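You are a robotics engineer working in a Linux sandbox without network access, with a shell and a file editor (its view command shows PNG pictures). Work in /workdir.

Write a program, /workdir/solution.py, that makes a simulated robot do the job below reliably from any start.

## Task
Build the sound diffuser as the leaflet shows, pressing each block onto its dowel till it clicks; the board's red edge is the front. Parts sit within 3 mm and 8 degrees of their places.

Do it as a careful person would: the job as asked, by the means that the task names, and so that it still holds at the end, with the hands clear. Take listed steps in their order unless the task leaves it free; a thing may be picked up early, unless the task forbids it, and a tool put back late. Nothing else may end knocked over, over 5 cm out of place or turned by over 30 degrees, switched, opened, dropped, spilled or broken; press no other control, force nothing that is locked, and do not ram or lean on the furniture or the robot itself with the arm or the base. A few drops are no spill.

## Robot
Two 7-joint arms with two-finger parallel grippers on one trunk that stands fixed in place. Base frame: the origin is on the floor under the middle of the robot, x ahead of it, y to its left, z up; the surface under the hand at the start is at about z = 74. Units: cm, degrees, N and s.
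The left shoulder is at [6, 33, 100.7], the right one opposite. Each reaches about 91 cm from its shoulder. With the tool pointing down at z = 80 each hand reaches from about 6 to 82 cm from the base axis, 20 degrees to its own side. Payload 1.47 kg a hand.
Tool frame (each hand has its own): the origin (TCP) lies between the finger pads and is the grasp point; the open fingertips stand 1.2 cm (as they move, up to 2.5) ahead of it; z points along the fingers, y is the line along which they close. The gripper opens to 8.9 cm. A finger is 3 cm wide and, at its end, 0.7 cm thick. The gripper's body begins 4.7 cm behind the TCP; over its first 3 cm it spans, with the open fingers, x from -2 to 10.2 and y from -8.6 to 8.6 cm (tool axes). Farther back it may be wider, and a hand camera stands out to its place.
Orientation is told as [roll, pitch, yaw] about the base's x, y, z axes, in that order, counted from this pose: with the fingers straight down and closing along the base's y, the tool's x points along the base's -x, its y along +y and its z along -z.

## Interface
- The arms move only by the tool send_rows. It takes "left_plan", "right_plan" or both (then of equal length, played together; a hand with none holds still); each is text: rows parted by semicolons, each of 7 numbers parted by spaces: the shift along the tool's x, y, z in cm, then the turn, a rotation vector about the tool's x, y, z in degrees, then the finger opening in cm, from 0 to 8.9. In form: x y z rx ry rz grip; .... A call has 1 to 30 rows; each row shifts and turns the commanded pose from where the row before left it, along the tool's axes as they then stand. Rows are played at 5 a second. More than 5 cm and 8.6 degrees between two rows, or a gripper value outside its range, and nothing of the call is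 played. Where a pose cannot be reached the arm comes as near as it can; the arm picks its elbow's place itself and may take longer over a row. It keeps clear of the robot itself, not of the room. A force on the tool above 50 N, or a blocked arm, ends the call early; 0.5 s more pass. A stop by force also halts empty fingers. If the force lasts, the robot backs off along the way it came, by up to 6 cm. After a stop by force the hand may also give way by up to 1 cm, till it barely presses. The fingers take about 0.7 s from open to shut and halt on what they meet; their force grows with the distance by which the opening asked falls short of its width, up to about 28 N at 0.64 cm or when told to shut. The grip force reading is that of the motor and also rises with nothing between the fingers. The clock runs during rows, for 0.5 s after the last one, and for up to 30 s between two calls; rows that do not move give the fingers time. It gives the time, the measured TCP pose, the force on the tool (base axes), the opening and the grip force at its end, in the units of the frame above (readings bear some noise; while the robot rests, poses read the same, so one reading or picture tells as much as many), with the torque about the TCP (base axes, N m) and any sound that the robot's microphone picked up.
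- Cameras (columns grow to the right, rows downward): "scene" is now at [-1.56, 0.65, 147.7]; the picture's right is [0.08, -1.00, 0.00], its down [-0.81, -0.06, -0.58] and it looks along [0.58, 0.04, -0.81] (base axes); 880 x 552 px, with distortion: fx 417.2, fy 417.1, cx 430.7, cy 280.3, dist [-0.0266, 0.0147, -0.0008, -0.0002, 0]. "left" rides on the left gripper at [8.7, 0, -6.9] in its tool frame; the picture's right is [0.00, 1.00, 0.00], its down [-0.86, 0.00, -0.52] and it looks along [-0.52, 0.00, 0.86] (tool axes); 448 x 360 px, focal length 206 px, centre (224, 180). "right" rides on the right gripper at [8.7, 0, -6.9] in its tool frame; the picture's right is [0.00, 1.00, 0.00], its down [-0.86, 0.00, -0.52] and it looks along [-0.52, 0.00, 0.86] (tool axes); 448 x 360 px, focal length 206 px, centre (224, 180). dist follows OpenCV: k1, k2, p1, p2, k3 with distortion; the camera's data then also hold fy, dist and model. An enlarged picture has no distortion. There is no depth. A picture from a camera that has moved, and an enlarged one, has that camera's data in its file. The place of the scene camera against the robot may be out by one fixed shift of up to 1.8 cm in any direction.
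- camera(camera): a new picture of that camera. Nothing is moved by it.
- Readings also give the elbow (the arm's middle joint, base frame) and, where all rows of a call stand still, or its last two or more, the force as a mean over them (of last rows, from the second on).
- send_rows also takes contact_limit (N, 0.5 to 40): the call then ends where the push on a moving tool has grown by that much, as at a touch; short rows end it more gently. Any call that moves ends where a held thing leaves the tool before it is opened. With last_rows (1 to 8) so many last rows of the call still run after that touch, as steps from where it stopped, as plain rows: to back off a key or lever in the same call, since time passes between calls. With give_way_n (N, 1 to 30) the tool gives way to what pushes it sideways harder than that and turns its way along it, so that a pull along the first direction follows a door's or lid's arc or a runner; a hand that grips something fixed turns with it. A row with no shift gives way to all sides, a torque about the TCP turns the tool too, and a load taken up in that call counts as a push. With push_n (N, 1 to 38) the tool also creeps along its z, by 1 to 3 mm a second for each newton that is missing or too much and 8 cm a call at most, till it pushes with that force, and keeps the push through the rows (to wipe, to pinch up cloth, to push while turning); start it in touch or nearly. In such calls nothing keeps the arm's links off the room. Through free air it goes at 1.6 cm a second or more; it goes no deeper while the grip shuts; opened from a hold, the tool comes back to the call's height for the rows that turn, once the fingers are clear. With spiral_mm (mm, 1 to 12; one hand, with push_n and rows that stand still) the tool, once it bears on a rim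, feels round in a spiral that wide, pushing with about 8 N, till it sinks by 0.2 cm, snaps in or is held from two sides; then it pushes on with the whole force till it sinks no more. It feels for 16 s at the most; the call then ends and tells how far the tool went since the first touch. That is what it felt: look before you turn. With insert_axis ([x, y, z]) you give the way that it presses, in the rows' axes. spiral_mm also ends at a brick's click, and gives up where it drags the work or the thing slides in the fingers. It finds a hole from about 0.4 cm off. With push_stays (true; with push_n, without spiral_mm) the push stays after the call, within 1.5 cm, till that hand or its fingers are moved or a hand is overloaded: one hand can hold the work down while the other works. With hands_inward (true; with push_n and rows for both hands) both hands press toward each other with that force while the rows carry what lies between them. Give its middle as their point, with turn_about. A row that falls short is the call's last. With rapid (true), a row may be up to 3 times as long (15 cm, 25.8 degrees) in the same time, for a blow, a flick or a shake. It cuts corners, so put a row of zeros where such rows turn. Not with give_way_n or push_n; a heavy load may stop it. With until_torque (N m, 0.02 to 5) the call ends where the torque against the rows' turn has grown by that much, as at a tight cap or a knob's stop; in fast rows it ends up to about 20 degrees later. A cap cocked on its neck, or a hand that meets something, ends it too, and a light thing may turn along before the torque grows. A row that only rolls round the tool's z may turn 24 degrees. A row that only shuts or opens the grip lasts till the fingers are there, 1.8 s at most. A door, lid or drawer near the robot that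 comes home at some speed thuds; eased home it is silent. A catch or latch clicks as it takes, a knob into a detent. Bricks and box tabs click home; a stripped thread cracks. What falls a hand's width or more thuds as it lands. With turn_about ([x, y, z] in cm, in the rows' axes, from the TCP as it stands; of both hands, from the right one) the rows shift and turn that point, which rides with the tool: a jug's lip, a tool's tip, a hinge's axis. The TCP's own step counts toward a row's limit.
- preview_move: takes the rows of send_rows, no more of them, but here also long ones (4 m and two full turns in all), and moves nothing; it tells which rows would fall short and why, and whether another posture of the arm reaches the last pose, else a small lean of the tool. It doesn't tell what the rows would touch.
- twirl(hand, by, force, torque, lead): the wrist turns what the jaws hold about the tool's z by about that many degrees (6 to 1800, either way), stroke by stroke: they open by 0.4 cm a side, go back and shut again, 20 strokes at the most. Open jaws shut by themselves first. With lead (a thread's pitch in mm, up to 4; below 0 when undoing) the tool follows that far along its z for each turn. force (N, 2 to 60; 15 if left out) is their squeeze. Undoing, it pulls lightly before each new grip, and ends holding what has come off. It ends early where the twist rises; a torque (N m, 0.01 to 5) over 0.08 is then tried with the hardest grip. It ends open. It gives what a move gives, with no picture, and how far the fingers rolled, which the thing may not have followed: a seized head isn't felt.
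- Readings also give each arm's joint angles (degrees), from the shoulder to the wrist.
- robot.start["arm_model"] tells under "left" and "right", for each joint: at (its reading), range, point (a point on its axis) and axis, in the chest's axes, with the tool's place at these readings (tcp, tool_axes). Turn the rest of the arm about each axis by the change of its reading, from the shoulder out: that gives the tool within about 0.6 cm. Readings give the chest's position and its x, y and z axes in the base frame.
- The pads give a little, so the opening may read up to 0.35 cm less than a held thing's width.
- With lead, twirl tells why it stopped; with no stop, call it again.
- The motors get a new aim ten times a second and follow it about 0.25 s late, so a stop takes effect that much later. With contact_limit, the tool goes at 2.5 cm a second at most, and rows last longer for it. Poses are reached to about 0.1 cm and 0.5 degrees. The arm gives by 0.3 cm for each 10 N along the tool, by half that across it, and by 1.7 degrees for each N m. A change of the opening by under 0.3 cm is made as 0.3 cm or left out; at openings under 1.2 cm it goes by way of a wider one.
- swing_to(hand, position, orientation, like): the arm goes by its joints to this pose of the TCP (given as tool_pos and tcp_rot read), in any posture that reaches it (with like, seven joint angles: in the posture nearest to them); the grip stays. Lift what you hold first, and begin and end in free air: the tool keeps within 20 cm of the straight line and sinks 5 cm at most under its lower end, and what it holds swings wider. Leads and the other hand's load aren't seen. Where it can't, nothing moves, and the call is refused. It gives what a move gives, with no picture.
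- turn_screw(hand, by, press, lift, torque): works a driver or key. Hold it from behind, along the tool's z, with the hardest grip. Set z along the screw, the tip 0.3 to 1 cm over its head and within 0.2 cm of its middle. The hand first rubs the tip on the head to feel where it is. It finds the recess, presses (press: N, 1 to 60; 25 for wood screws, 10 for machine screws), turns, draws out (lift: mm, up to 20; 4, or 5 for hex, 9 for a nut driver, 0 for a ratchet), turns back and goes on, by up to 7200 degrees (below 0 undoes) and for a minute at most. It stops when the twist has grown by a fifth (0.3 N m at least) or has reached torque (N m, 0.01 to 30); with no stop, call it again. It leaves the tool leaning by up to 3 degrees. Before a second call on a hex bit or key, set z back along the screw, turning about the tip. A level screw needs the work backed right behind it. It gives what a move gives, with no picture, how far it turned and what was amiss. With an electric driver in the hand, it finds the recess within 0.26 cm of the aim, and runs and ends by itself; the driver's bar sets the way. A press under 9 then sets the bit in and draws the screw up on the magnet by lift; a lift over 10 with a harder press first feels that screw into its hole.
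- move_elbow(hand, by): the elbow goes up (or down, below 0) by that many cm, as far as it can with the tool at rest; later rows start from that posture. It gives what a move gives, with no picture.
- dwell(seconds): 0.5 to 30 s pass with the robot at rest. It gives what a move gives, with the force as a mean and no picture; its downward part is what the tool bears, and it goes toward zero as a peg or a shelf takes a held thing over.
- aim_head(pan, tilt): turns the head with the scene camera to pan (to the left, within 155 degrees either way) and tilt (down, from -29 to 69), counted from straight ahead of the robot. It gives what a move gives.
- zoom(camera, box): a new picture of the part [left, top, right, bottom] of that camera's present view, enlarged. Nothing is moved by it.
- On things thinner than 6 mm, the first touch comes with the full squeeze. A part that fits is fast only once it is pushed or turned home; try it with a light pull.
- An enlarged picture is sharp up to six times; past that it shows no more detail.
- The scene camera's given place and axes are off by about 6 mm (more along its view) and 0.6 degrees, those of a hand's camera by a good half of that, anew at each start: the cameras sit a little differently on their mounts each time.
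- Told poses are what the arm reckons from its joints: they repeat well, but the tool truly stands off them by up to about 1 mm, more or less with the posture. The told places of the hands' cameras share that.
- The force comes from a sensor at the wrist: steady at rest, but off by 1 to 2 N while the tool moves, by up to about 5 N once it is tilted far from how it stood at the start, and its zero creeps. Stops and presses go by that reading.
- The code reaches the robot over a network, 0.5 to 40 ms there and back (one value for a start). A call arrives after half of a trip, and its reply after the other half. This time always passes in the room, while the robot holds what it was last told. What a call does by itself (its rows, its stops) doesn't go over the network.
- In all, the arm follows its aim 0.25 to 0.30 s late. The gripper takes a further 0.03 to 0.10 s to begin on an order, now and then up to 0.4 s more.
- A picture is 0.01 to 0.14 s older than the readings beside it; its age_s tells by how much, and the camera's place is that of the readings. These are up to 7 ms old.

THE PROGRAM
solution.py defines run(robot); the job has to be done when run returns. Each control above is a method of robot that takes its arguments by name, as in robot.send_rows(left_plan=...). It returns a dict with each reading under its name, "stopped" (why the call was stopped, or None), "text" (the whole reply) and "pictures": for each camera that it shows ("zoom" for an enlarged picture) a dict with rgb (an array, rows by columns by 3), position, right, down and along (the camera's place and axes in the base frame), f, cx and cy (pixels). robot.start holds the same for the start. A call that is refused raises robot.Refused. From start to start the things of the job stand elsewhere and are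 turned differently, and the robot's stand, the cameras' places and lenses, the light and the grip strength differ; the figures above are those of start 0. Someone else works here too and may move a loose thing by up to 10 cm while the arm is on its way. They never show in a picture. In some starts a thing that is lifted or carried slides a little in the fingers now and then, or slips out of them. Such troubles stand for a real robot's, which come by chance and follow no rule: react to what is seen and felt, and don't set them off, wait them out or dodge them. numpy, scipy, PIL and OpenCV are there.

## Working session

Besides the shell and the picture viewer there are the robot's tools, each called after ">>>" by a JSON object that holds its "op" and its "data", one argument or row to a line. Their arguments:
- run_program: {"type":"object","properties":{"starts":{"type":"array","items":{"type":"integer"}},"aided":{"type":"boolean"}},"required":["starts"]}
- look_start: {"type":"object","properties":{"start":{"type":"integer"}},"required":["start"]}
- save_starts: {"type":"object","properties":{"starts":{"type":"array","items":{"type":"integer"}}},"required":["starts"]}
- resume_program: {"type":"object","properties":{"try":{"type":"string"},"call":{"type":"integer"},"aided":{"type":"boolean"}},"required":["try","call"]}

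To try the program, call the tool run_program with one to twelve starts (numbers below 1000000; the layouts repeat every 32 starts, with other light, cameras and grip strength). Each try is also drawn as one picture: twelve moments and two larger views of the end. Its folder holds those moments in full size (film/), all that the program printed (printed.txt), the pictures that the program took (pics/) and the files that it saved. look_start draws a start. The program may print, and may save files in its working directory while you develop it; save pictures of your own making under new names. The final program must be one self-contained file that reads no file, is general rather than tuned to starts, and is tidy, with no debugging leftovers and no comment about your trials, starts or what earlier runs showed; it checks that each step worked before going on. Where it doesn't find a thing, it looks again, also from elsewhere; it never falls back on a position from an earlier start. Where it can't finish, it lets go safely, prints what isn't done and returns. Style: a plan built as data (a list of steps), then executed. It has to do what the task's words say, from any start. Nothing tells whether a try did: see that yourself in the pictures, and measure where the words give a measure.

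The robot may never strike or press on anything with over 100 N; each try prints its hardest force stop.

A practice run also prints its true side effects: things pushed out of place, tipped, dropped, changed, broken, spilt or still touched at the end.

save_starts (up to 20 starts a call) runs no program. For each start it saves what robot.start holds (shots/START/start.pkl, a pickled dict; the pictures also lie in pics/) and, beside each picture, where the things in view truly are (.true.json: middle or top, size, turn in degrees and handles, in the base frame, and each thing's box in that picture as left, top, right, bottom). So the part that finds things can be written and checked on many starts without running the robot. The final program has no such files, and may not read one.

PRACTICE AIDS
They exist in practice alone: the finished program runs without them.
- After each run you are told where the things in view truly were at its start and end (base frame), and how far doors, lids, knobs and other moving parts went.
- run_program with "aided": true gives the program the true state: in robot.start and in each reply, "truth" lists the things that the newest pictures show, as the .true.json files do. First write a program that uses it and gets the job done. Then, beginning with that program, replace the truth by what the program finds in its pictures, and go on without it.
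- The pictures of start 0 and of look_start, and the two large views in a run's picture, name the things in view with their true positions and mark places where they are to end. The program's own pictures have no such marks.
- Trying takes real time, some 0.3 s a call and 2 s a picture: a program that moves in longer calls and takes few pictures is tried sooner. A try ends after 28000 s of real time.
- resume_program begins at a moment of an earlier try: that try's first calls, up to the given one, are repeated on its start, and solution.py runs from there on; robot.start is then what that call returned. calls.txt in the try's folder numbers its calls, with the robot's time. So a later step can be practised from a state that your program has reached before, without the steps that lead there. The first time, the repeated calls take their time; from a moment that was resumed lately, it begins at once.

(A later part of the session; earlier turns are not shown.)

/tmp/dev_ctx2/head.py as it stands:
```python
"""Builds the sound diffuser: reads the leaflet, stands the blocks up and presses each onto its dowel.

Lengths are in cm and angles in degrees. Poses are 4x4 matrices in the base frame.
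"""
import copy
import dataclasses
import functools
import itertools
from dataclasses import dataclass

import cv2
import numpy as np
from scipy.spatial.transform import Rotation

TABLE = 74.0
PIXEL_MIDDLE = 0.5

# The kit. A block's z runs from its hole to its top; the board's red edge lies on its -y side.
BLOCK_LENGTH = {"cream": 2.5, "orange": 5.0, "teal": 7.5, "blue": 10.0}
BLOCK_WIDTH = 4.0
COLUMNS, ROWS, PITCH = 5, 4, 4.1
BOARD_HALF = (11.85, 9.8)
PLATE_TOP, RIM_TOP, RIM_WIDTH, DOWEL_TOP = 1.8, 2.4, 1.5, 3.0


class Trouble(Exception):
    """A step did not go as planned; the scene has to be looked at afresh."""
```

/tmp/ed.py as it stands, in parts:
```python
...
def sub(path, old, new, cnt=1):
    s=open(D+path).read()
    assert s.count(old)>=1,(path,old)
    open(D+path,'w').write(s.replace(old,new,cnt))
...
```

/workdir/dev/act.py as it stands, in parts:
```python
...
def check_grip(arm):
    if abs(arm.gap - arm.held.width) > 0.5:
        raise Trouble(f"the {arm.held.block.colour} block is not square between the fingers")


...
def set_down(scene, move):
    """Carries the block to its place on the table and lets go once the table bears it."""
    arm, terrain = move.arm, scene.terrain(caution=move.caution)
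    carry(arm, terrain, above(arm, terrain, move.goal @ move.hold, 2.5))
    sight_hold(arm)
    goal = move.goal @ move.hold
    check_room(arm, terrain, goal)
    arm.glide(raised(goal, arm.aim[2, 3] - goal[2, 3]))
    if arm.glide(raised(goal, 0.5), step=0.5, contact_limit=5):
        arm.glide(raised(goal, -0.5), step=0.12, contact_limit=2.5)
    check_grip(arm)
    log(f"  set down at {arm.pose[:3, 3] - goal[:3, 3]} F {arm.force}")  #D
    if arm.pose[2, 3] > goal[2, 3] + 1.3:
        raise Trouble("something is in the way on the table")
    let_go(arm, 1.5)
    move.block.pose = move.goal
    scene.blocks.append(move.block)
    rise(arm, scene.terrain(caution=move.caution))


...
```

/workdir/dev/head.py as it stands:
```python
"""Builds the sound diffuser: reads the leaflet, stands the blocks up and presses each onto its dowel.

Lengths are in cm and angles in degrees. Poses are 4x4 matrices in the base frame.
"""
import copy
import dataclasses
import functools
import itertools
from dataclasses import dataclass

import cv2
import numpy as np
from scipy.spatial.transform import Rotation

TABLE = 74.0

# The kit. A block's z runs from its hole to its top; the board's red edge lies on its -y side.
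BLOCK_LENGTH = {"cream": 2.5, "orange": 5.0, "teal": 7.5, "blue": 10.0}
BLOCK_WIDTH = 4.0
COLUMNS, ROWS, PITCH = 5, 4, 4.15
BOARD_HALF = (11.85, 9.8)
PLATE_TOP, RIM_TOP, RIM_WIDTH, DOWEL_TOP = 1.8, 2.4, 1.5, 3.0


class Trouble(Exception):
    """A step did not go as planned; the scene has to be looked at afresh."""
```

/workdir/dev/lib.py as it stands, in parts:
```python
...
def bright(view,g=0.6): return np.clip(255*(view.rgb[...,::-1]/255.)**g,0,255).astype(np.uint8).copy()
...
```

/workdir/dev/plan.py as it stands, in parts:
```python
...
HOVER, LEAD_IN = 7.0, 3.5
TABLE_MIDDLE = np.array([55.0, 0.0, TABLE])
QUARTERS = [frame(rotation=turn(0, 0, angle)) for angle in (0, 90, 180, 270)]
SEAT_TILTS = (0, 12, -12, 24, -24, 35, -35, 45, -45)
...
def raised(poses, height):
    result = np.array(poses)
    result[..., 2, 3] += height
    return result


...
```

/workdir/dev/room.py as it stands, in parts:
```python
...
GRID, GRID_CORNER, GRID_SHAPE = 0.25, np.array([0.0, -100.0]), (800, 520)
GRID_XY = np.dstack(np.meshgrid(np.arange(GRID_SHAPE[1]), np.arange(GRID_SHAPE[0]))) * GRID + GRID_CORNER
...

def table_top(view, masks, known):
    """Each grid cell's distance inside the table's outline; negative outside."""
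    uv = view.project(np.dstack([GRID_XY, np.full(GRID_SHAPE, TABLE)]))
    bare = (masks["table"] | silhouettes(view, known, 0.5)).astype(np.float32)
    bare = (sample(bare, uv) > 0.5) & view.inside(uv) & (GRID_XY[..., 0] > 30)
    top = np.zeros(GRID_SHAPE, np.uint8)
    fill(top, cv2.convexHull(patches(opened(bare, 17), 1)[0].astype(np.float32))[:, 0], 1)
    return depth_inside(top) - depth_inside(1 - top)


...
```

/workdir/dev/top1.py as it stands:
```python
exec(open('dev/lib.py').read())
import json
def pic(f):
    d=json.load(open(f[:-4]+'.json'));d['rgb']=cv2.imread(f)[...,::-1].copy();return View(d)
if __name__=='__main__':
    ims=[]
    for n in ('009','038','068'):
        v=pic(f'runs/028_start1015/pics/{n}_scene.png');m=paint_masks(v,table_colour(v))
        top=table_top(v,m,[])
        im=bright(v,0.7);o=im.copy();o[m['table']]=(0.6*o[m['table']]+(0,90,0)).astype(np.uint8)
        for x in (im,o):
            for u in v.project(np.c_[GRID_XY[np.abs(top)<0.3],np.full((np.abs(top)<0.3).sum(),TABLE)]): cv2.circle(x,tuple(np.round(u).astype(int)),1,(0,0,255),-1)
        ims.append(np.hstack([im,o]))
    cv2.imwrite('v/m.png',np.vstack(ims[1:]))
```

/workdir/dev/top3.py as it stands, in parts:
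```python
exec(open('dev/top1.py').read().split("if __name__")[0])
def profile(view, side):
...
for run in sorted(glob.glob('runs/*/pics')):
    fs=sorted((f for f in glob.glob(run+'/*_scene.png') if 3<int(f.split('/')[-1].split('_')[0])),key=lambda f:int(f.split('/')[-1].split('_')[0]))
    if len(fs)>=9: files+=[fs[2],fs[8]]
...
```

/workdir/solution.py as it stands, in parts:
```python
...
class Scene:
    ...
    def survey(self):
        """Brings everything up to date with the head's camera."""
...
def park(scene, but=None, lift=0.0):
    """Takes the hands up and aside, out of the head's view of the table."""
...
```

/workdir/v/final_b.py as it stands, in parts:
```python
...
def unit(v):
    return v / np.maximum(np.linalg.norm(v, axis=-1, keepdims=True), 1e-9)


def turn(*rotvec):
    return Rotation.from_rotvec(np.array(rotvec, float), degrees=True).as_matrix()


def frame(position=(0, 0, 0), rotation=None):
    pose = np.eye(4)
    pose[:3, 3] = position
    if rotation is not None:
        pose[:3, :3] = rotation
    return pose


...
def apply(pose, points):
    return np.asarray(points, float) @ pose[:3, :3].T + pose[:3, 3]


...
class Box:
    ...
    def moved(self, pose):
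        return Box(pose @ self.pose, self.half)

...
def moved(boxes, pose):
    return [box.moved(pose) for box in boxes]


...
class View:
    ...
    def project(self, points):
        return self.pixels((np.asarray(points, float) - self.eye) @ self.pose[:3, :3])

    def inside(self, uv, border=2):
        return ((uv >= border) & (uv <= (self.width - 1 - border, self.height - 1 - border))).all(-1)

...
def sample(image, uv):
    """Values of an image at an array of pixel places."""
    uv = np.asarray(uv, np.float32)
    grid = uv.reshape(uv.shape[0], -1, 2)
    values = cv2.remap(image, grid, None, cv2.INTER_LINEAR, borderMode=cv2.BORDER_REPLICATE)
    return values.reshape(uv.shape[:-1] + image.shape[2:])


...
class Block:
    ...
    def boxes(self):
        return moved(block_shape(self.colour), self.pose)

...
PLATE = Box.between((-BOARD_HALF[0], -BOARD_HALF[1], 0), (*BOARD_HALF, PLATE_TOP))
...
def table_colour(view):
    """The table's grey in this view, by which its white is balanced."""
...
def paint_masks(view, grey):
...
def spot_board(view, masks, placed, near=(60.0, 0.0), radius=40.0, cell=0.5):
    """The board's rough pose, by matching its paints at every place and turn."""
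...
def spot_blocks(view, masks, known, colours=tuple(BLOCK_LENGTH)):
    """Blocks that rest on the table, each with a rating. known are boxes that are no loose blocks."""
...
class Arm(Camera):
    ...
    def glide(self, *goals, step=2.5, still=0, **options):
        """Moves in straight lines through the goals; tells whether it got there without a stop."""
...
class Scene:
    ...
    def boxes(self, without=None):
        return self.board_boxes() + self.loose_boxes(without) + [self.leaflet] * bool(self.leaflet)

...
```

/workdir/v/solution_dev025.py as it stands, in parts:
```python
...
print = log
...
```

```bash
cd /workdir; python - <<'EOF'
exec(open('dev/ed.py').read())
sub('plan.py','TABLE_MIDDLE = np.array([55.0, 0.0, TABLE])\n','')
sub('head.py','TABLE = 74.0\n','TABLE = 74.0\nTABLE_MIDDLE = np.array([55.0, 0.0, TABLE])\n')
sub('room.py','def table_top(view, masks, known):','''def table_end(view, side):
    """Each grid cell's distance inside the first long, straight edge to one side; a wall may be of the table's grey."""
    x, y = np.meshgrid(np.arange(-20, 30, 1.5), side * np.arange(40, 95, 0.25))
    poses = [frame(TABLE_MIDDLE, turn(0, 0, yaw)) for yaw in np.arange(-12, 12.1, 0.5)]
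    tones = sample(view.tones, view.project([apply(pose, np.dstack([x, y, 0 * x])) for pose in poses]))
    steps = tones[:, 6:] - tones[:, :-6]
    strength = np.percentile((steps * unit(np.median(steps, 2, keepdims=True))).sum(3), 25, axis=2)
    lines = np.flatnonzero(strength.max(0) > 0.3)
    if not len(lines):
        return np.full(GRID_SHAPE, np.inf)
    near = strength[:, :lines[0] + 12]
    k, line = np.unravel_index(near.argmax(), near.shape)
    return side * (y[line + 3, 0] - (GRID_XY - TABLE_MIDDLE[:2]) @ poses[k][:2, 1])


def table_top(view, masks, known):''')
sub('room.py','''    bare = (sample(bare, uv) > 0.5) & view.inside(uv) & (GRID_XY[..., 0] > 30)
''','''    within = (GRID_XY[..., 0] > 30) & (table_end(view, 1) > 0) & (table_end(view, -1) > 0)
    bare = (sample(bare, uv) > 0.5) & view.inside(uv) & within
''')
sub('act.py','''    if arm.glide(raised(goal, 0.5), step=0.5, contact_limit=5):
        arm.glide(raised(goal, -0.5), step=0.12, contact_limit=2.5)
    check_grip(arm)
''','''    if (arm.glide(raised(goal, 0.5), step=0.5, contact_limit=5)
            and arm.glide(raised(goal, -1.5), step=0.12, contact_limit=2.5)):
        scene.top = np.minimum(scene.top, np.linalg.norm(GRID_XY - move.goal[:2, 3], axis=2) - 5)
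        raise Trouble(f"nothing bears the {move.block.colour} block")
    check_grip(arm)
''')
EOF
cat > dev/top4.py <<'EOF'
exec(open('dev/top1.py').read().split("if __name__")[0])
ims=[];R=[]
for run in sorted(glob.glob('runs/02[5-8]*/pics')):
    fs=sorted((f for f in glob.glob(run+'/*_scene.png') if 3<int(f.split('/')[-1].split('_')[0])),key=lambda f:int(f.split('/')[-1].split('_')[0]))
    v=pic(fs[8]);m=paint_masks(v,table_colour(v))
    known=[b for _,blk in spot_blocks(v,m,[]) for b in blk.boxes()]+[PLATE.moved(spot_board(v,m,{}))]
    t=time.time();top=table_top(v,m,known);t=time.time()-t
    im=bright(v,0.7);e=np.abs(top)<0.3
    for u in v.project(np.c_[GRID_XY[e],np.full(e.sum(),TABLE)]): cv2.circle(im,tuple(np.round(u).astype(int)),2,(0,0,255),-1)
    im=cv2.resize(im[40:480],(440,220),interpolation=cv2.INTER_AREA);cv2.putText(im,run.split('start')[1][:-5],(4,20),0,0.6,(0,255,255),2);ims.append(im)
print(t,len(ims));ims+=[ims[0]*0]*(-len(ims)%4)
cv2.imwrite('v/m.png',np.vstack([np.hstack(ims[k:k+4]) for k in range(0,len(ims),4)]))
EOF
python dev/top4.py
```

```text
0.2504143714904785 24
```

View /workdir/v/m.png

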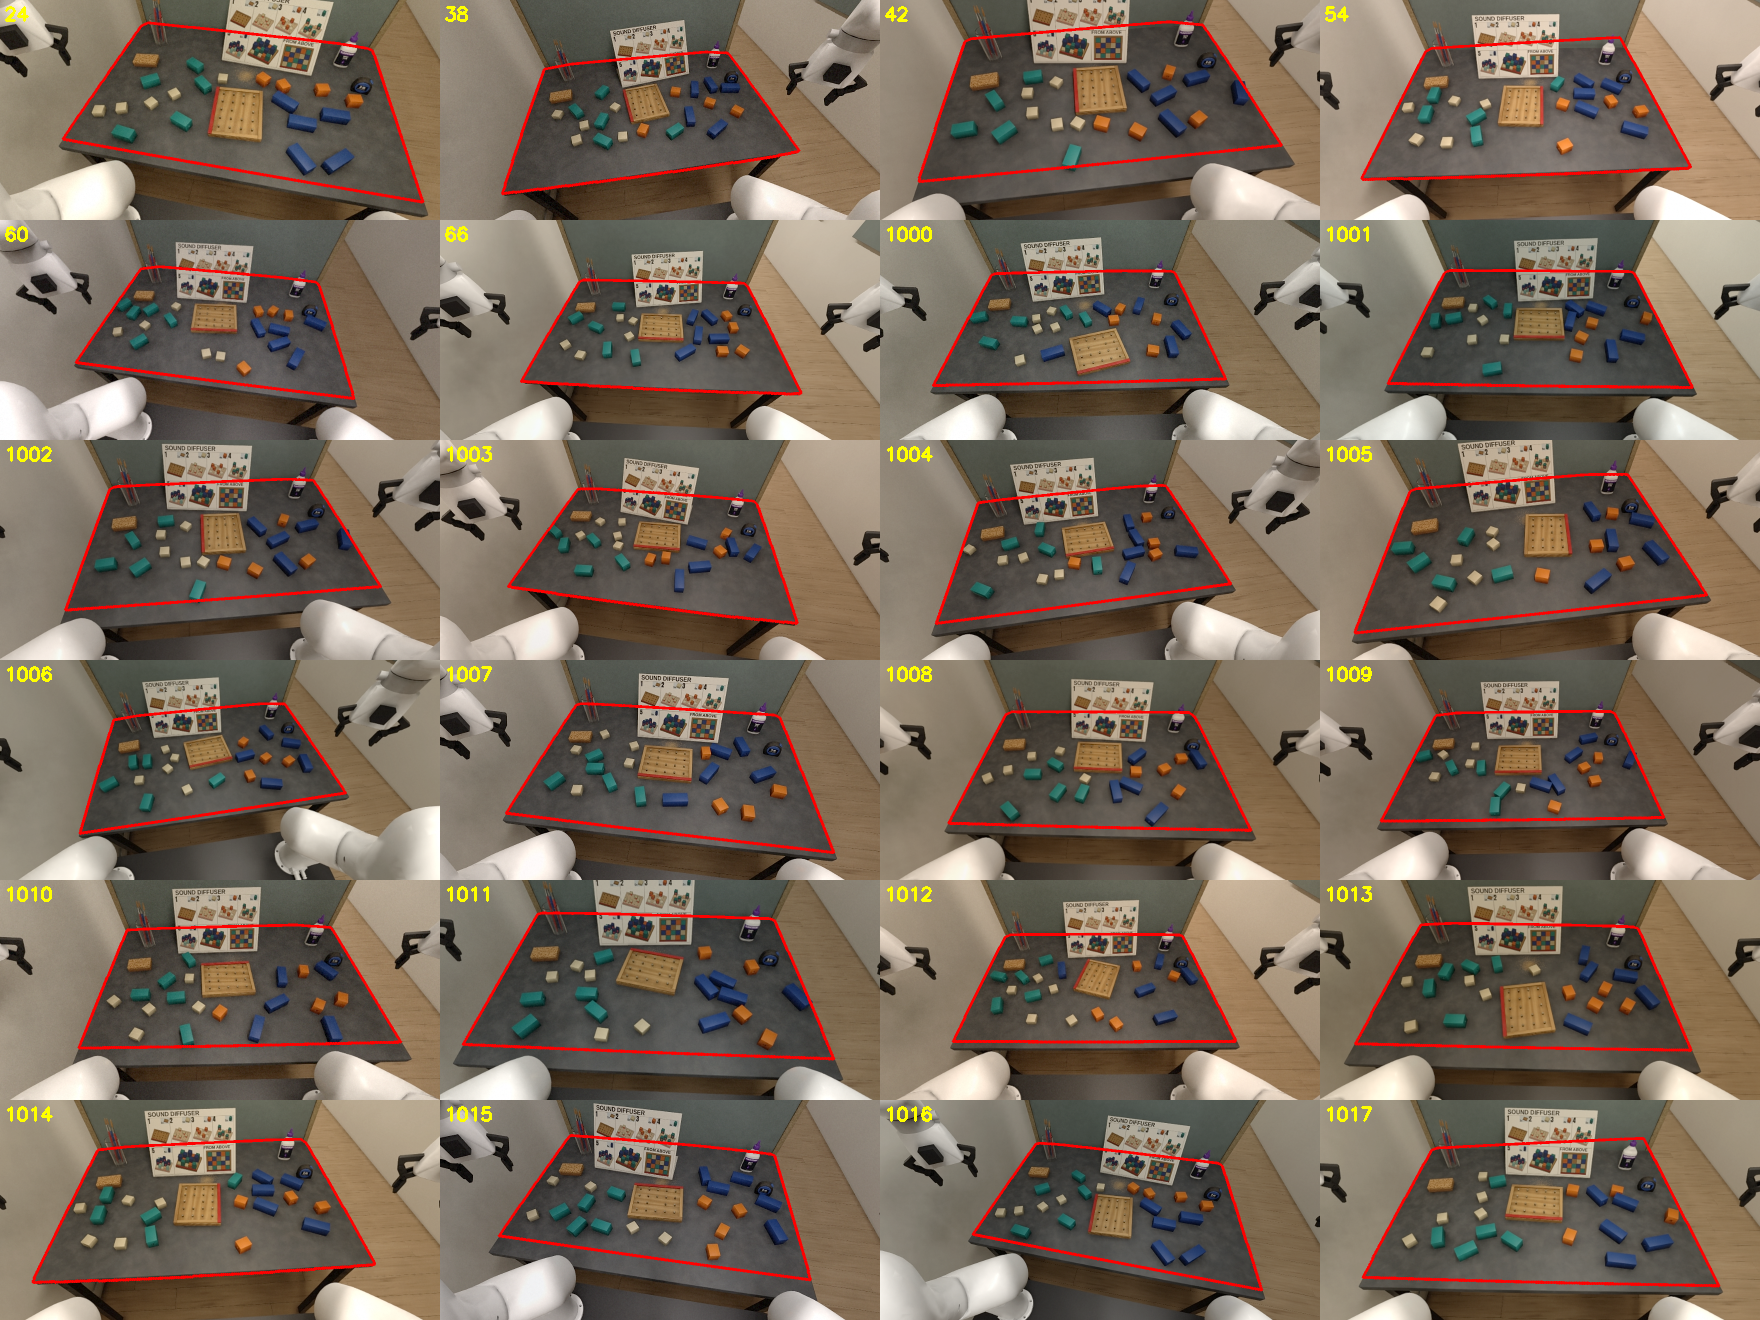

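```bash
cd /workdir; cat dev/build.py; cat > dev/x4.py <<'EOF'
def table_end(view, side):
    return np.full(GRID_SHAPE, np.inf)
EOF
python dev/build.py final out=v/final_c.py; python dev/lint.py v/final_c.py; awk 'length>120' v/final_c.py | wc -l; diff v/final_b.py v/final_c.py | grep -c '^[<>]'
python dev/build.py exp=dev/x4.py; tail -5 solution.py
```

```text
"""build.py [final] [limit=N] [state=path] [out=path] [exp=file]"""
import sys,base64,re
opt=dict(a.split('=') if '=' in a else (a,1) for a in sys.argv[1:])
parts=['head','geo','vis','kit','find','arm','room','plan','scene','act']
txt={p:open(f'/workdir/dev/{p}.py').read() for p in parts}
if 'final' in opt:
    s=''.join(txt.values())
    s='\n'.join(l for l in s.split('\n') if not l.endswith('#D')).replace('#F ','')
else:
    d=open('/workdir/dev/dbg.py').read().replace('LIMIT = 99','LIMIT = %s'%opt.get('limit',99))
    if 'state' in opt: d=d.replace('STATE = None','STATE = %r'%base64.b64encode(open(opt['state'],'rb').read()).decode())
    s=txt['head']+d+''.join(txt[p] for p in parts[1:])
    if 'exp' in opt: s+='\n\n'+open(opt['exp']).read()
    s+='''

real_run = run


def run(robot):
    if STATE:
        globals()["preparation"] = lambda scene: []
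        pics = {n: robot.camera(camera=n)["pictures"][n] for n in ("scene", "left", "right")}
        robot.start["pictures"] = pics
    try:
        real_run(Spy(robot))
    except Done:
        say("limit reached", DBG["t"], time.time() - DBG["t0"])
'''
open(opt.get('out','/workdir/solution.py'),'w').write(s)
compile(s,'solution.py','exec')
unused def run
0
26
        robot.start["pictures"] = pics
    try:
        real_run(Spy(robot))
    except Done:
        say("limit reached", DBG["t"], time.time() - DBG["t0"])
```

>>> {"op": "run_program", "data": {
  "starts": [1015]
}}

```text
start 1015: the program ran to its end; ended at 1503 s after 1167 calls; force stops 0; side effects: sky block12 on the floor; sky block13 on the floor; picture: runs/029_start1015/film.png
truly, at the start (base frame, cm): diffuser board middle [57.5, 9.7, 75.5], turned 93.0 degrees; cream diffuser block middle [62.7, 63.1, 75.2], turned 78.0 degrees; cream diffuser block middle [61.6, 42.9, 75.2], turned 152.0 degrees; cream diffuser block middle [41.2, 62.5, 75.2], turned 39.0 degrees; cream diffuser block middle [41.8, 17.4, 75.2], turned -138.0 degrees; cream diffuser block middle [38.7, 3.3, 75.2], turned -33.0 degrees; orange diffuser block middle [59.8, -12.0, 76.0], turned 59.0 degrees; orange diffuser block middle [45.4, -19.5, 76.0], turned 155.0 degrees; orange diffuser block middle [35.4, -15.6, 76.0], turned -168.0 degrees; orange diffuser block middle [57.3, -27.3, 76.0], turned -154.0 degrees; teal diffuser block middle [58.5, 29.0, 76.0], turned -106.0 degrees; teal diffuser block middle [44.3, 50.7, 76.0], turned -43.0 degrees; teal diffuser block middle [39.7, 30.2, 76.0], turned 78.0 degrees; teal diffuser block middle [38.3, 40.3, 76.0], turned 155.0 degrees; teal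 diffuser block middle [51.0, 40.9, 76.0], turned 167.0 degrees; blue diffuser block middle [69.9, -18.3, 76.0], turned -99.0 degrees
truly, at the end (base frame, cm): diffuser board middle [56.9, 10.4, 75.5], turned 93.0 degrees; cream diffuser block middle [50.9, 5.9, 77.1], turned 3.0 degrees; cream diffuser block middle [58.5, 18.9, 77.1], turned -177.0 degrees; cream diffuser block middle [63.2, 10.8, 77.1], turned 3.0 degrees; cream diffuser block middle [54.6, 14.5, 77.1], turned -87.0 degrees; cream diffuser block middle [63.6, 2.5, 77.1], turned 3.0 degrees; orange diffuser block middle [50.5, 14.3, 78.3], turned -87.0 degrees; orange diffuser block middle [59.2, 6.4, 78.3], turned -177.0 degrees; orange diffuser block middle [55.3, 2.0, 78.3], turned -177.0 degrees; orange diffuser block middle [62.9, 14.9, 78.3], turned -87.0 degrees; teal diffuser block middle [62.7, 19.1, 79.6], turned 93.0 degrees; teal diffuser block middle [59.0, 10.6, 79.6], turned 3.0 degrees; teal diffuser block middle [63.4, 6.6, 79.6], turned -87.0 degrees; teal diffuser block middle [9.6, -70.9, 3.7], turned -13.0 degrees; blue diffuser block middle [69.9, -18.3, 76.0], turned -99.0 degrees; blue diffuser block middle [78.1, -30.2, 76.0], turned 76.0 degrees
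placed 12 troubles 13 sim 1503 real 1795
```

```bash
cd /workdir; cp v/final_c.py solution.py; md5sum solution.py; grep -B3 -A7 "nothing bears" runs/029_start1015/log.txt | cut -c1-170 | head -50; grep -c "set down at" runs/029_start1015/log.txt; grep Trouble runs/029_start1015/log.txt | cut -c1-170
```

```text
485009167593d0a09ad7f2aa6ecea816  solution.py
11
 743.5 #589 Trouble with 'press on the teal block in column 2, row 1 from the front': the teal block is not where it was.
 843.2 #660 Trouble with 'press on the teal block in column 5, row 1 from the front': the teal block's hole is at its other end.
 890.9 #692 Trouble with 'press on the teal block in column 5, row 1 from the front': the teal block is not where it was.
1101.1 #850 Trouble with 'press on the teal block in column 1, row 4 from the front': no teal block can be brought to its dowel.
1144.6 #885 Trouble with 'press on the teal block in column 1, row 4 from the front': no teal block can be brought to its dowel.
1190.6 #920 Trouble with 'press on the teal block in column 1, row 4 from the front': no teal block can be brought to its dowel.
1236.6 #955 Trouble with 'press on the teal block in column 1, row 4 from the front': no teal block can be brought to its dowel.
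1280.8 #990 Trouble with 'press on the teal block in column 1, row 4 from the front': no teal block can be brought to its dowel.
1325.5 #1025 Trouble with 'press on the teal block in column 1, row 4 from the front': no teal block can be brought to its dowel.
1368.5 #1060 Trouble with 'press on the teal block in column 1, row 4 from the front': no teal block can be brought to its dowel.
1411.6 #1095 Trouble with 'press on the teal block in column 1, row 4 from the front': no teal block can be brought to its dowel.
1453.1 #1130 Trouble with 'press on the teal block in column 1, row 4 from the front': no teal block can be brought to its dowel.
1498.7 #1165 Trouble with 'press on the teal block in column 1, row 4 from the front': no teal block can be brought to its dowel.
```

```bash
cd /workdir; md5sum solution.py v/final_c.py; awk '($1>712 && $1<746) || ($1>862 && $1<893)' runs/029_start1015/log.txt | grep -v "hole teal\|track board\|survey" | cut -c1-190
```

```text
485009167593d0a09ad7f2aa6ecea816  solution.py
485009167593d0a09ad7f2aa6ecea816  v/final_c.py
 713.8 #571   sight block share 1.00 n 48 moved [-0.11  0.07 -0.04] 0.0
 728.9 #579   lead [-0. -0.  4.]
 731.5 #581   sight hold share 1.0 n 0 moved [-0.04  0.08 -0.04] [0.02 0.5  0.1 ] down [-0.87  0.    0.5 ]
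 736.2 #584   set down at [ 0.02  0.   -0.11] F [ 0.2 -0.5 -2.3]
 738.5 #586    !! ['heard: thud, thud'] None
 738.5 #586 MOVE left teal insert from [51.   72.5  77.75] to [63.25  6.7  79.43] tilt 0/0 cost 1.3 open 5.7 cert 3.0
 743.5 #589   sight block share 0.12 n 6 moved [-0.05  0.05 -0.  ] 0.0
 743.5 #589 Trouble with 'press on the teal block in column 2, row 1 from the front': the teal block is not where it was.
 873.9 #681   lead [ 0. -0.  5.]
 876.4 #683   sight hold share 1.0 n 0 moved [-0.02  0.07 -0.06] [0.02 0.46 0.09] down [-0.87 -0.    0.5 ]
 881.2 #686   set down at [-0.02  0.01 -0.11] F [ 0.2 -0.3 -2.3]
 883.5 #688    !! ['heard: thud, thud'] None
 883.5 #688 MOVE left teal insert from [51.   72.5  77.75] to [62.71 19.02 79.45] tilt 0/0 cost 1.3 open 5.7 cert 4.0
 890.9 #692   sight block share 0.04 n 2 moved [ 0.16  0.11 -0.  ] 0.1
 890.9 #692 Trouble with 'press on the teal block in column 5, row 1 from the front': the teal block is not where it was.
```

```bash
cd /workdir; ls runs/029_start1015 | grep ck | sort -V | tr '\n' ' '; grep -n "checkpoint 9" runs/029_start1015/log.txt | head -2
cat > dev/x5.py <<'EOF'
real_set_down, real_restore, ONCE = set_down, restore, [1]


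def restore(s):
    real_restore(s)
    s.top = None


def set_down(scene, move):
    if ONCE:
        ONCE.pop()
        move.goal = raised(move.goal, 3)
    real_set_down(scene, move)
EOF
CK=$(grep "checkpoint 9" runs/029_start1015/log.txt | head -1 | sed 's/.*#\([0-9]*\) .*/\1/'); echo CK $CK; sed -n "$((CK-1)),$((CK+2))p" runs/029_start1015/calls.txt
python dev/build.py exp=dev/x5.py state=runs/029_start1015/ck$CK.bin limit=11
```

```text
ck61.bin ck112.bin ck154.bin ck197.bin ck237.bin ck277.bin ck343.bin ck423.bin ck485.bin ck563.bin ck591.bin ck648.bin ck662.bin ck694.bin ck754.bin ck816.bin ck852.bin ck887.bin ck922.bin ck957.bin ck992.bin ck1027.bin ck1062.bin ck1097.bin ck1132.bin 265: 705.0 #563 checkpoint 9
278: 746.8 #591 checkpoint 9
CK 563
562 708.3 s zoom
563 711.3 s send_rows
564 713.8 s swing_to
565 713.8 s zoom
```

```bash
cd /workdir; sed -n 554,561p runs/029_start1015/calls.txt
```

```text
554 701.4 s send_rows
555 702.3 s send_rows
556 703.5 s send_rows
557 705.0 s send_rows
558 706.6 s swing_to
559 708.1 s swing_to
560 708.2 s camera
561 708.2 s zoom
```

>>> {"op": "resume_program", "data": {
  "try": "runs/029_start1015",
  "call": 557
}}

```text
start 1015: the program ran to its end; ended at 712 s after 6 calls; force stops 0; side effects: none; picture: runs/030_start1015/film.png
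truly, at the start (base frame, cm): diffuser board middle [57.5, 9.7, 75.5], turned 93.0 degrees; cream diffuser block middle [62.7, 63.1, 75.2], turned 78.0 degrees; cream diffuser block middle [61.6, 42.9, 75.2], turned 152.0 degrees; cream diffuser block middle [41.2, 62.5, 75.2], turned 39.0 degrees; cream diffuser block middle [41.8, 17.4, 75.2], turned -138.0 degrees; cream diffuser block middle [38.7, 3.3, 75.2], turned -33.0 degrees; orange diffuser block middle [59.8, -12.0, 76.0], turned 59.0 degrees; orange diffuser block middle [45.4, -19.5, 76.0], turned 155.0 degrees; orange diffuser block middle [35.4, -15.6, 76.0], turned -168.0 degrees; orange diffuser block middle [57.3, -27.3, 76.0], turned -154.0 degrees; teal diffuser block middle [58.5, 29.0, 76.0], turned -106.0 degrees; teal diffuser block middle [44.3, 50.7, 76.0], turned -43.0 degrees; teal diffuser block middle [39.7, 30.2, 76.0], turned 78.0 degrees; teal diffuser block middle [38.3, 40.3, 76.0], turned 155.0 degrees; teal diffuser block middle [51.0, 40.9, 76.0], turned 167.0 degrees; blue diffuser block middle [69.9, -18.3, 76.0], turned -99.0 degrees
truly, at the end (base frame, cm): diffuser board middle [56.9, 10.4, 75.5], turned 93.0 degrees; cream diffuser block middle [50.9, 5.9, 77.1], turned 3.0 degrees; cream diffuser block middle [58.5, 18.8, 77.1], turned -177.0 degrees; cream diffuser block middle [63.1, 10.8, 77.1], turned 3.0 degrees; cream diffuser block middle [54.6, 14.5, 77.1], turned -87.0 degrees; cream diffuser block middle [63.6, 2.5, 77.1], turned 3.0 degrees; orange diffuser block middle [50.5, 14.2, 78.3], turned -87.0 degrees; orange diffuser block middle [59.2, 6.4, 78.3], turned -177.0 degrees; orange diffuser block middle [55.3, 2.0, 78.3], turned -177.0 degrees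; orange diffuser block middle [62.9, 14.9, 78.4], turned -87.0 degrees; teal diffuser block middle [58.5, 29.0, 76.0], turned -106.0 degrees; teal diffuser block middle [44.3, 50.7, 76.0], turned -43.0 degrees; teal diffuser block middle [39.7, 30.2, 76.0], turned 78.0 degrees; teal diffuser block middle [38.3, 40.3, 76.0], turned 155.0 degrees; teal diffuser block middle [51.0, 40.9, 76.0], turned 167.0 degrees; blue diffuser block middle [69.9, -18.3, 76.0], turned -99.0 degrees
BUG AttributeError("'NoneType' object has no attribute 'astype'")
BUG AttributeError("'NoneType' object has no attribute 'astype'")
BUG AttributeError("'NoneType' object has no attribute 'astype'")
BUG AttributeError("'NoneType' object has no attribute 'astype'")
BUG AttributeError("'NoneType' object has no attribute 'astype'")
BUG AttributeError("'NoneType' object has no attribute 'astype'")
BUG AttributeError("'NoneType' object has no attribute 'astype'")
BUG AttributeError("'NoneType' object has no attribute 'astype'")
BUG AttributeError("'NoneType' object has no attribute 'astype'")
BUG AttributeError("'NoneType' object has no attribute 'astype'")
placed 9 troubles 10 sim 712 real 821
```

```bash
cd /workdir; cp v/final_c.py solution.py; md5sum solution.py; R=$(ls -d runs/* | tail -1); echo $R; grep "MOVE\|Trouble\|set down\|!!\|BUG" $R/log.txt | cut -c1-170 | head -30
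```

```text
485009167593d0a09ad7f2aa6ecea816  solution.py
runs/030_start1015
 705.9 #563 BUG Traceback (most recent call last):
 705.9 #563 Trouble with 'press on the teal block in column 2, row 1 from the front': 'NoneType' object has no attribute 'astype'.
 712.0 #566 BUG Traceback (most recent call last):
 712.0 #566 Trouble with 'press on the teal block in column 2, row 1 from the front': 'NoneType' object has no attribute 'astype'.
 712.0 #566 BUG Traceback (most recent call last):
 712.0 #566 Trouble with 'press on the teal block in column 2, row 1 from the front': 'NoneType' object has no attribute 'astype'.
 712.0 #566 BUG Traceback (most recent call last):
 712.0 #566 Trouble with 'press on the teal block in column 2, row 1 from the front': 'NoneType' object has no attribute 'astype'.
 712.0 #566 BUG Traceback (most recent call last):
 712.0 #566 Trouble with 'press on the teal block in column 2, row 1 from the front': 'NoneType' object has no attribute 'astype'.
 712.0 #566 BUG Traceback (most recent call last):
 712.0 #566 Trouble with 'press on the teal block in column 2, row 1 from the front': 'NoneType' object has no attribute 'astype'.
 712.0 #566 BUG Traceback (most recent call last):
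 712.0 #566 Trouble with 'press on the teal block in column 2, row 1 from the front': 'NoneType' object has no attribute 'astype'.
 712.0 #566 BUG Traceback (most recent call last):
 712.0 #566 Trouble with 'press on the teal block in column 2, row 1 from the front': 'NoneType' object has no attribute 'astype'.
 712.0 #566 BUG Traceback (most recent call last):
 712.0 #566 Trouble with 'press on the teal block in column 2, row 1 from the front': 'NoneType' object has no attribute 'astype'.
 712.0 #566 BUG Traceback (most recent call last):
 712.0 #566 Trouble with 'press on the teal block in column 2, row 1 from the front': 'NoneType' object has no attribute 'astype'.
```

```bash
cd /workdir; python - <<'EOF'
s=open('dev/x5.py').read().replace("    s.top = None\n","    park(s)\n    s.top = None\n    s.survey()\n");open('dev/x5.py','w').write(s)
EOF
python dev/build.py exp=dev/x5.py state=runs/029_start1015/ck563.bin limit=11
```

```text
(no output)
```

>>> {"op": "resume_program", "data": {
  "try": "runs/029_start1015",
  "call": 557
}}

```text
start 1015: the program ran to its end; ended at 887 s after 138 calls; force stops 0; side effects: none; picture: runs/031_start1015/film.png
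truly, at the start (base frame, cm): diffuser board middle [57.5, 9.7, 75.5], turned 93.0 degrees; cream diffuser block middle [62.7, 63.1, 75.2], turned 78.0 degrees; cream diffuser block middle [61.6, 42.9, 75.2], turned 152.0 degrees; cream diffuser block middle [41.2, 62.5, 75.2], turned 39.0 degrees; cream diffuser block middle [41.8, 17.4, 75.2], turned -138.0 degrees; cream diffuser block middle [38.7, 3.3, 75.2], turned -33.0 degrees; orange diffuser block middle [59.8, -12.0, 76.0], turned 59.0 degrees; orange diffuser block middle [45.4, -19.5, 76.0], turned 155.0 degrees; orange diffuser block middle [35.4, -15.6, 76.0], turned -168.0 degrees; orange diffuser block middle [57.3, -27.3, 76.0], turned -154.0 degrees; teal diffuser block middle [58.5, 29.0, 76.0], turned -106.0 degrees; teal diffuser block middle [44.3, 50.7, 76.0], turned -43.0 degrees; teal diffuser block middle [39.7, 30.2, 76.0], turned 78.0 degrees; teal diffuser block middle [38.3, 40.3, 76.0], turned 155.0 degrees; teal diffuser block middle [51.0, 40.9, 76.0], turned 167.0 degrees; blue diffuser block middle [69.9, -18.3, 76.0], turned -99.0 degrees
truly, at the end (base frame, cm): diffuser board middle [56.9, 10.7, 75.5], turned 94.0 degrees; cream diffuser block middle [50.9, 6.1, 77.1], turned 4.0 degrees; cream diffuser block middle [58.4, 19.1, 77.1], turned -176.0 degrees; cream diffuser block middle [63.1, 11.1, 77.1], turned 3.0 degrees; cream diffuser block middle [54.5, 14.7, 77.1], turned -87.0 degrees; cream diffuser block middle [63.6, 2.8, 77.1], turned 3.0 degrees; orange diffuser block middle [50.4, 14.4, 78.3], turned -87.0 degrees; orange diffuser block middle [59.2, 6.7, 78.3], turned -176.0 degrees; orange diffuser block middle [55.3, 2.2, 78.3], turned -176.0 degrees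; orange diffuser block middle [62.8, 15.2, 78.4], turned -87.0 degrees; teal diffuser block middle [58.5, 29.0, 76.0], turned -106.0 degrees; teal diffuser block middle [44.3, 50.7, 76.0], turned -43.0 degrees; teal diffuser block middle [62.6, 19.4, 79.6], turned -87.0 degrees; teal diffuser block middle [63.4, 6.9, 79.6], turned -177.0 degrees; teal diffuser block middle [51.0, 40.9, 76.0], turned 167.0 degrees; blue diffuser block middle [69.9, -18.3, 76.0], turned -99.0 degrees
limit reached 886.5 254.64321660995483
```

```bash
cd /workdir; cp v/final_c.py solution.py; md5sum solution.py; R=$(ls -d runs/* | tail -1); echo $R; grep "MOVE\|Trouble\|set down\|!!\|BUG" $R/log.txt | cut -c1-170 | head -20
```

```text
485009167593d0a09ad7f2aa6ecea816  solution.py
runs/031_start1015
 709.9 #571 MOVE left teal stand from [38.49 40.26 76.  ] to [58.5  51.5  77.75] tilt -30/60 cost 4.8 open 5.7 cert 0.0
 739.3 #587 Trouble with 'press on the teal block in column 2, row 1 from the front': nothing bears the teal block.
 755.0 #598   set down at [-0.01 -0.06 -0.04] F [ 0.4 -1.3 -1.4]
 762.7 #606 MOVE left teal insert from [ 49.44 -12.73  77.75] to [63.25  6.7  79.43] tilt 0/0 cost 1.7 open 5.7 cert 3.0
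 808.0 #640    !! ['heard: snap'] None
 812.9 #647 MOVE left teal stand from [39.89 30.17 76.  ] to [ 49.5  -13.    77.75] tilt -30/60 cost 3.6 open 5.7 cert 4.627078052607626
 837.7 #662   set down at [ 0.02 -0.02 -0.1 ] F [ 0.3 -1.  -2.2]
 840.0 #664 MOVE left teal insert from [ 49.5  -13.    77.75] to [62.66 18.99 79.47] tilt 0/0 cost 1.3 open 5.7 cert 7.627078052607626
 883.9 #695    !! ['heard: snap'] None
```

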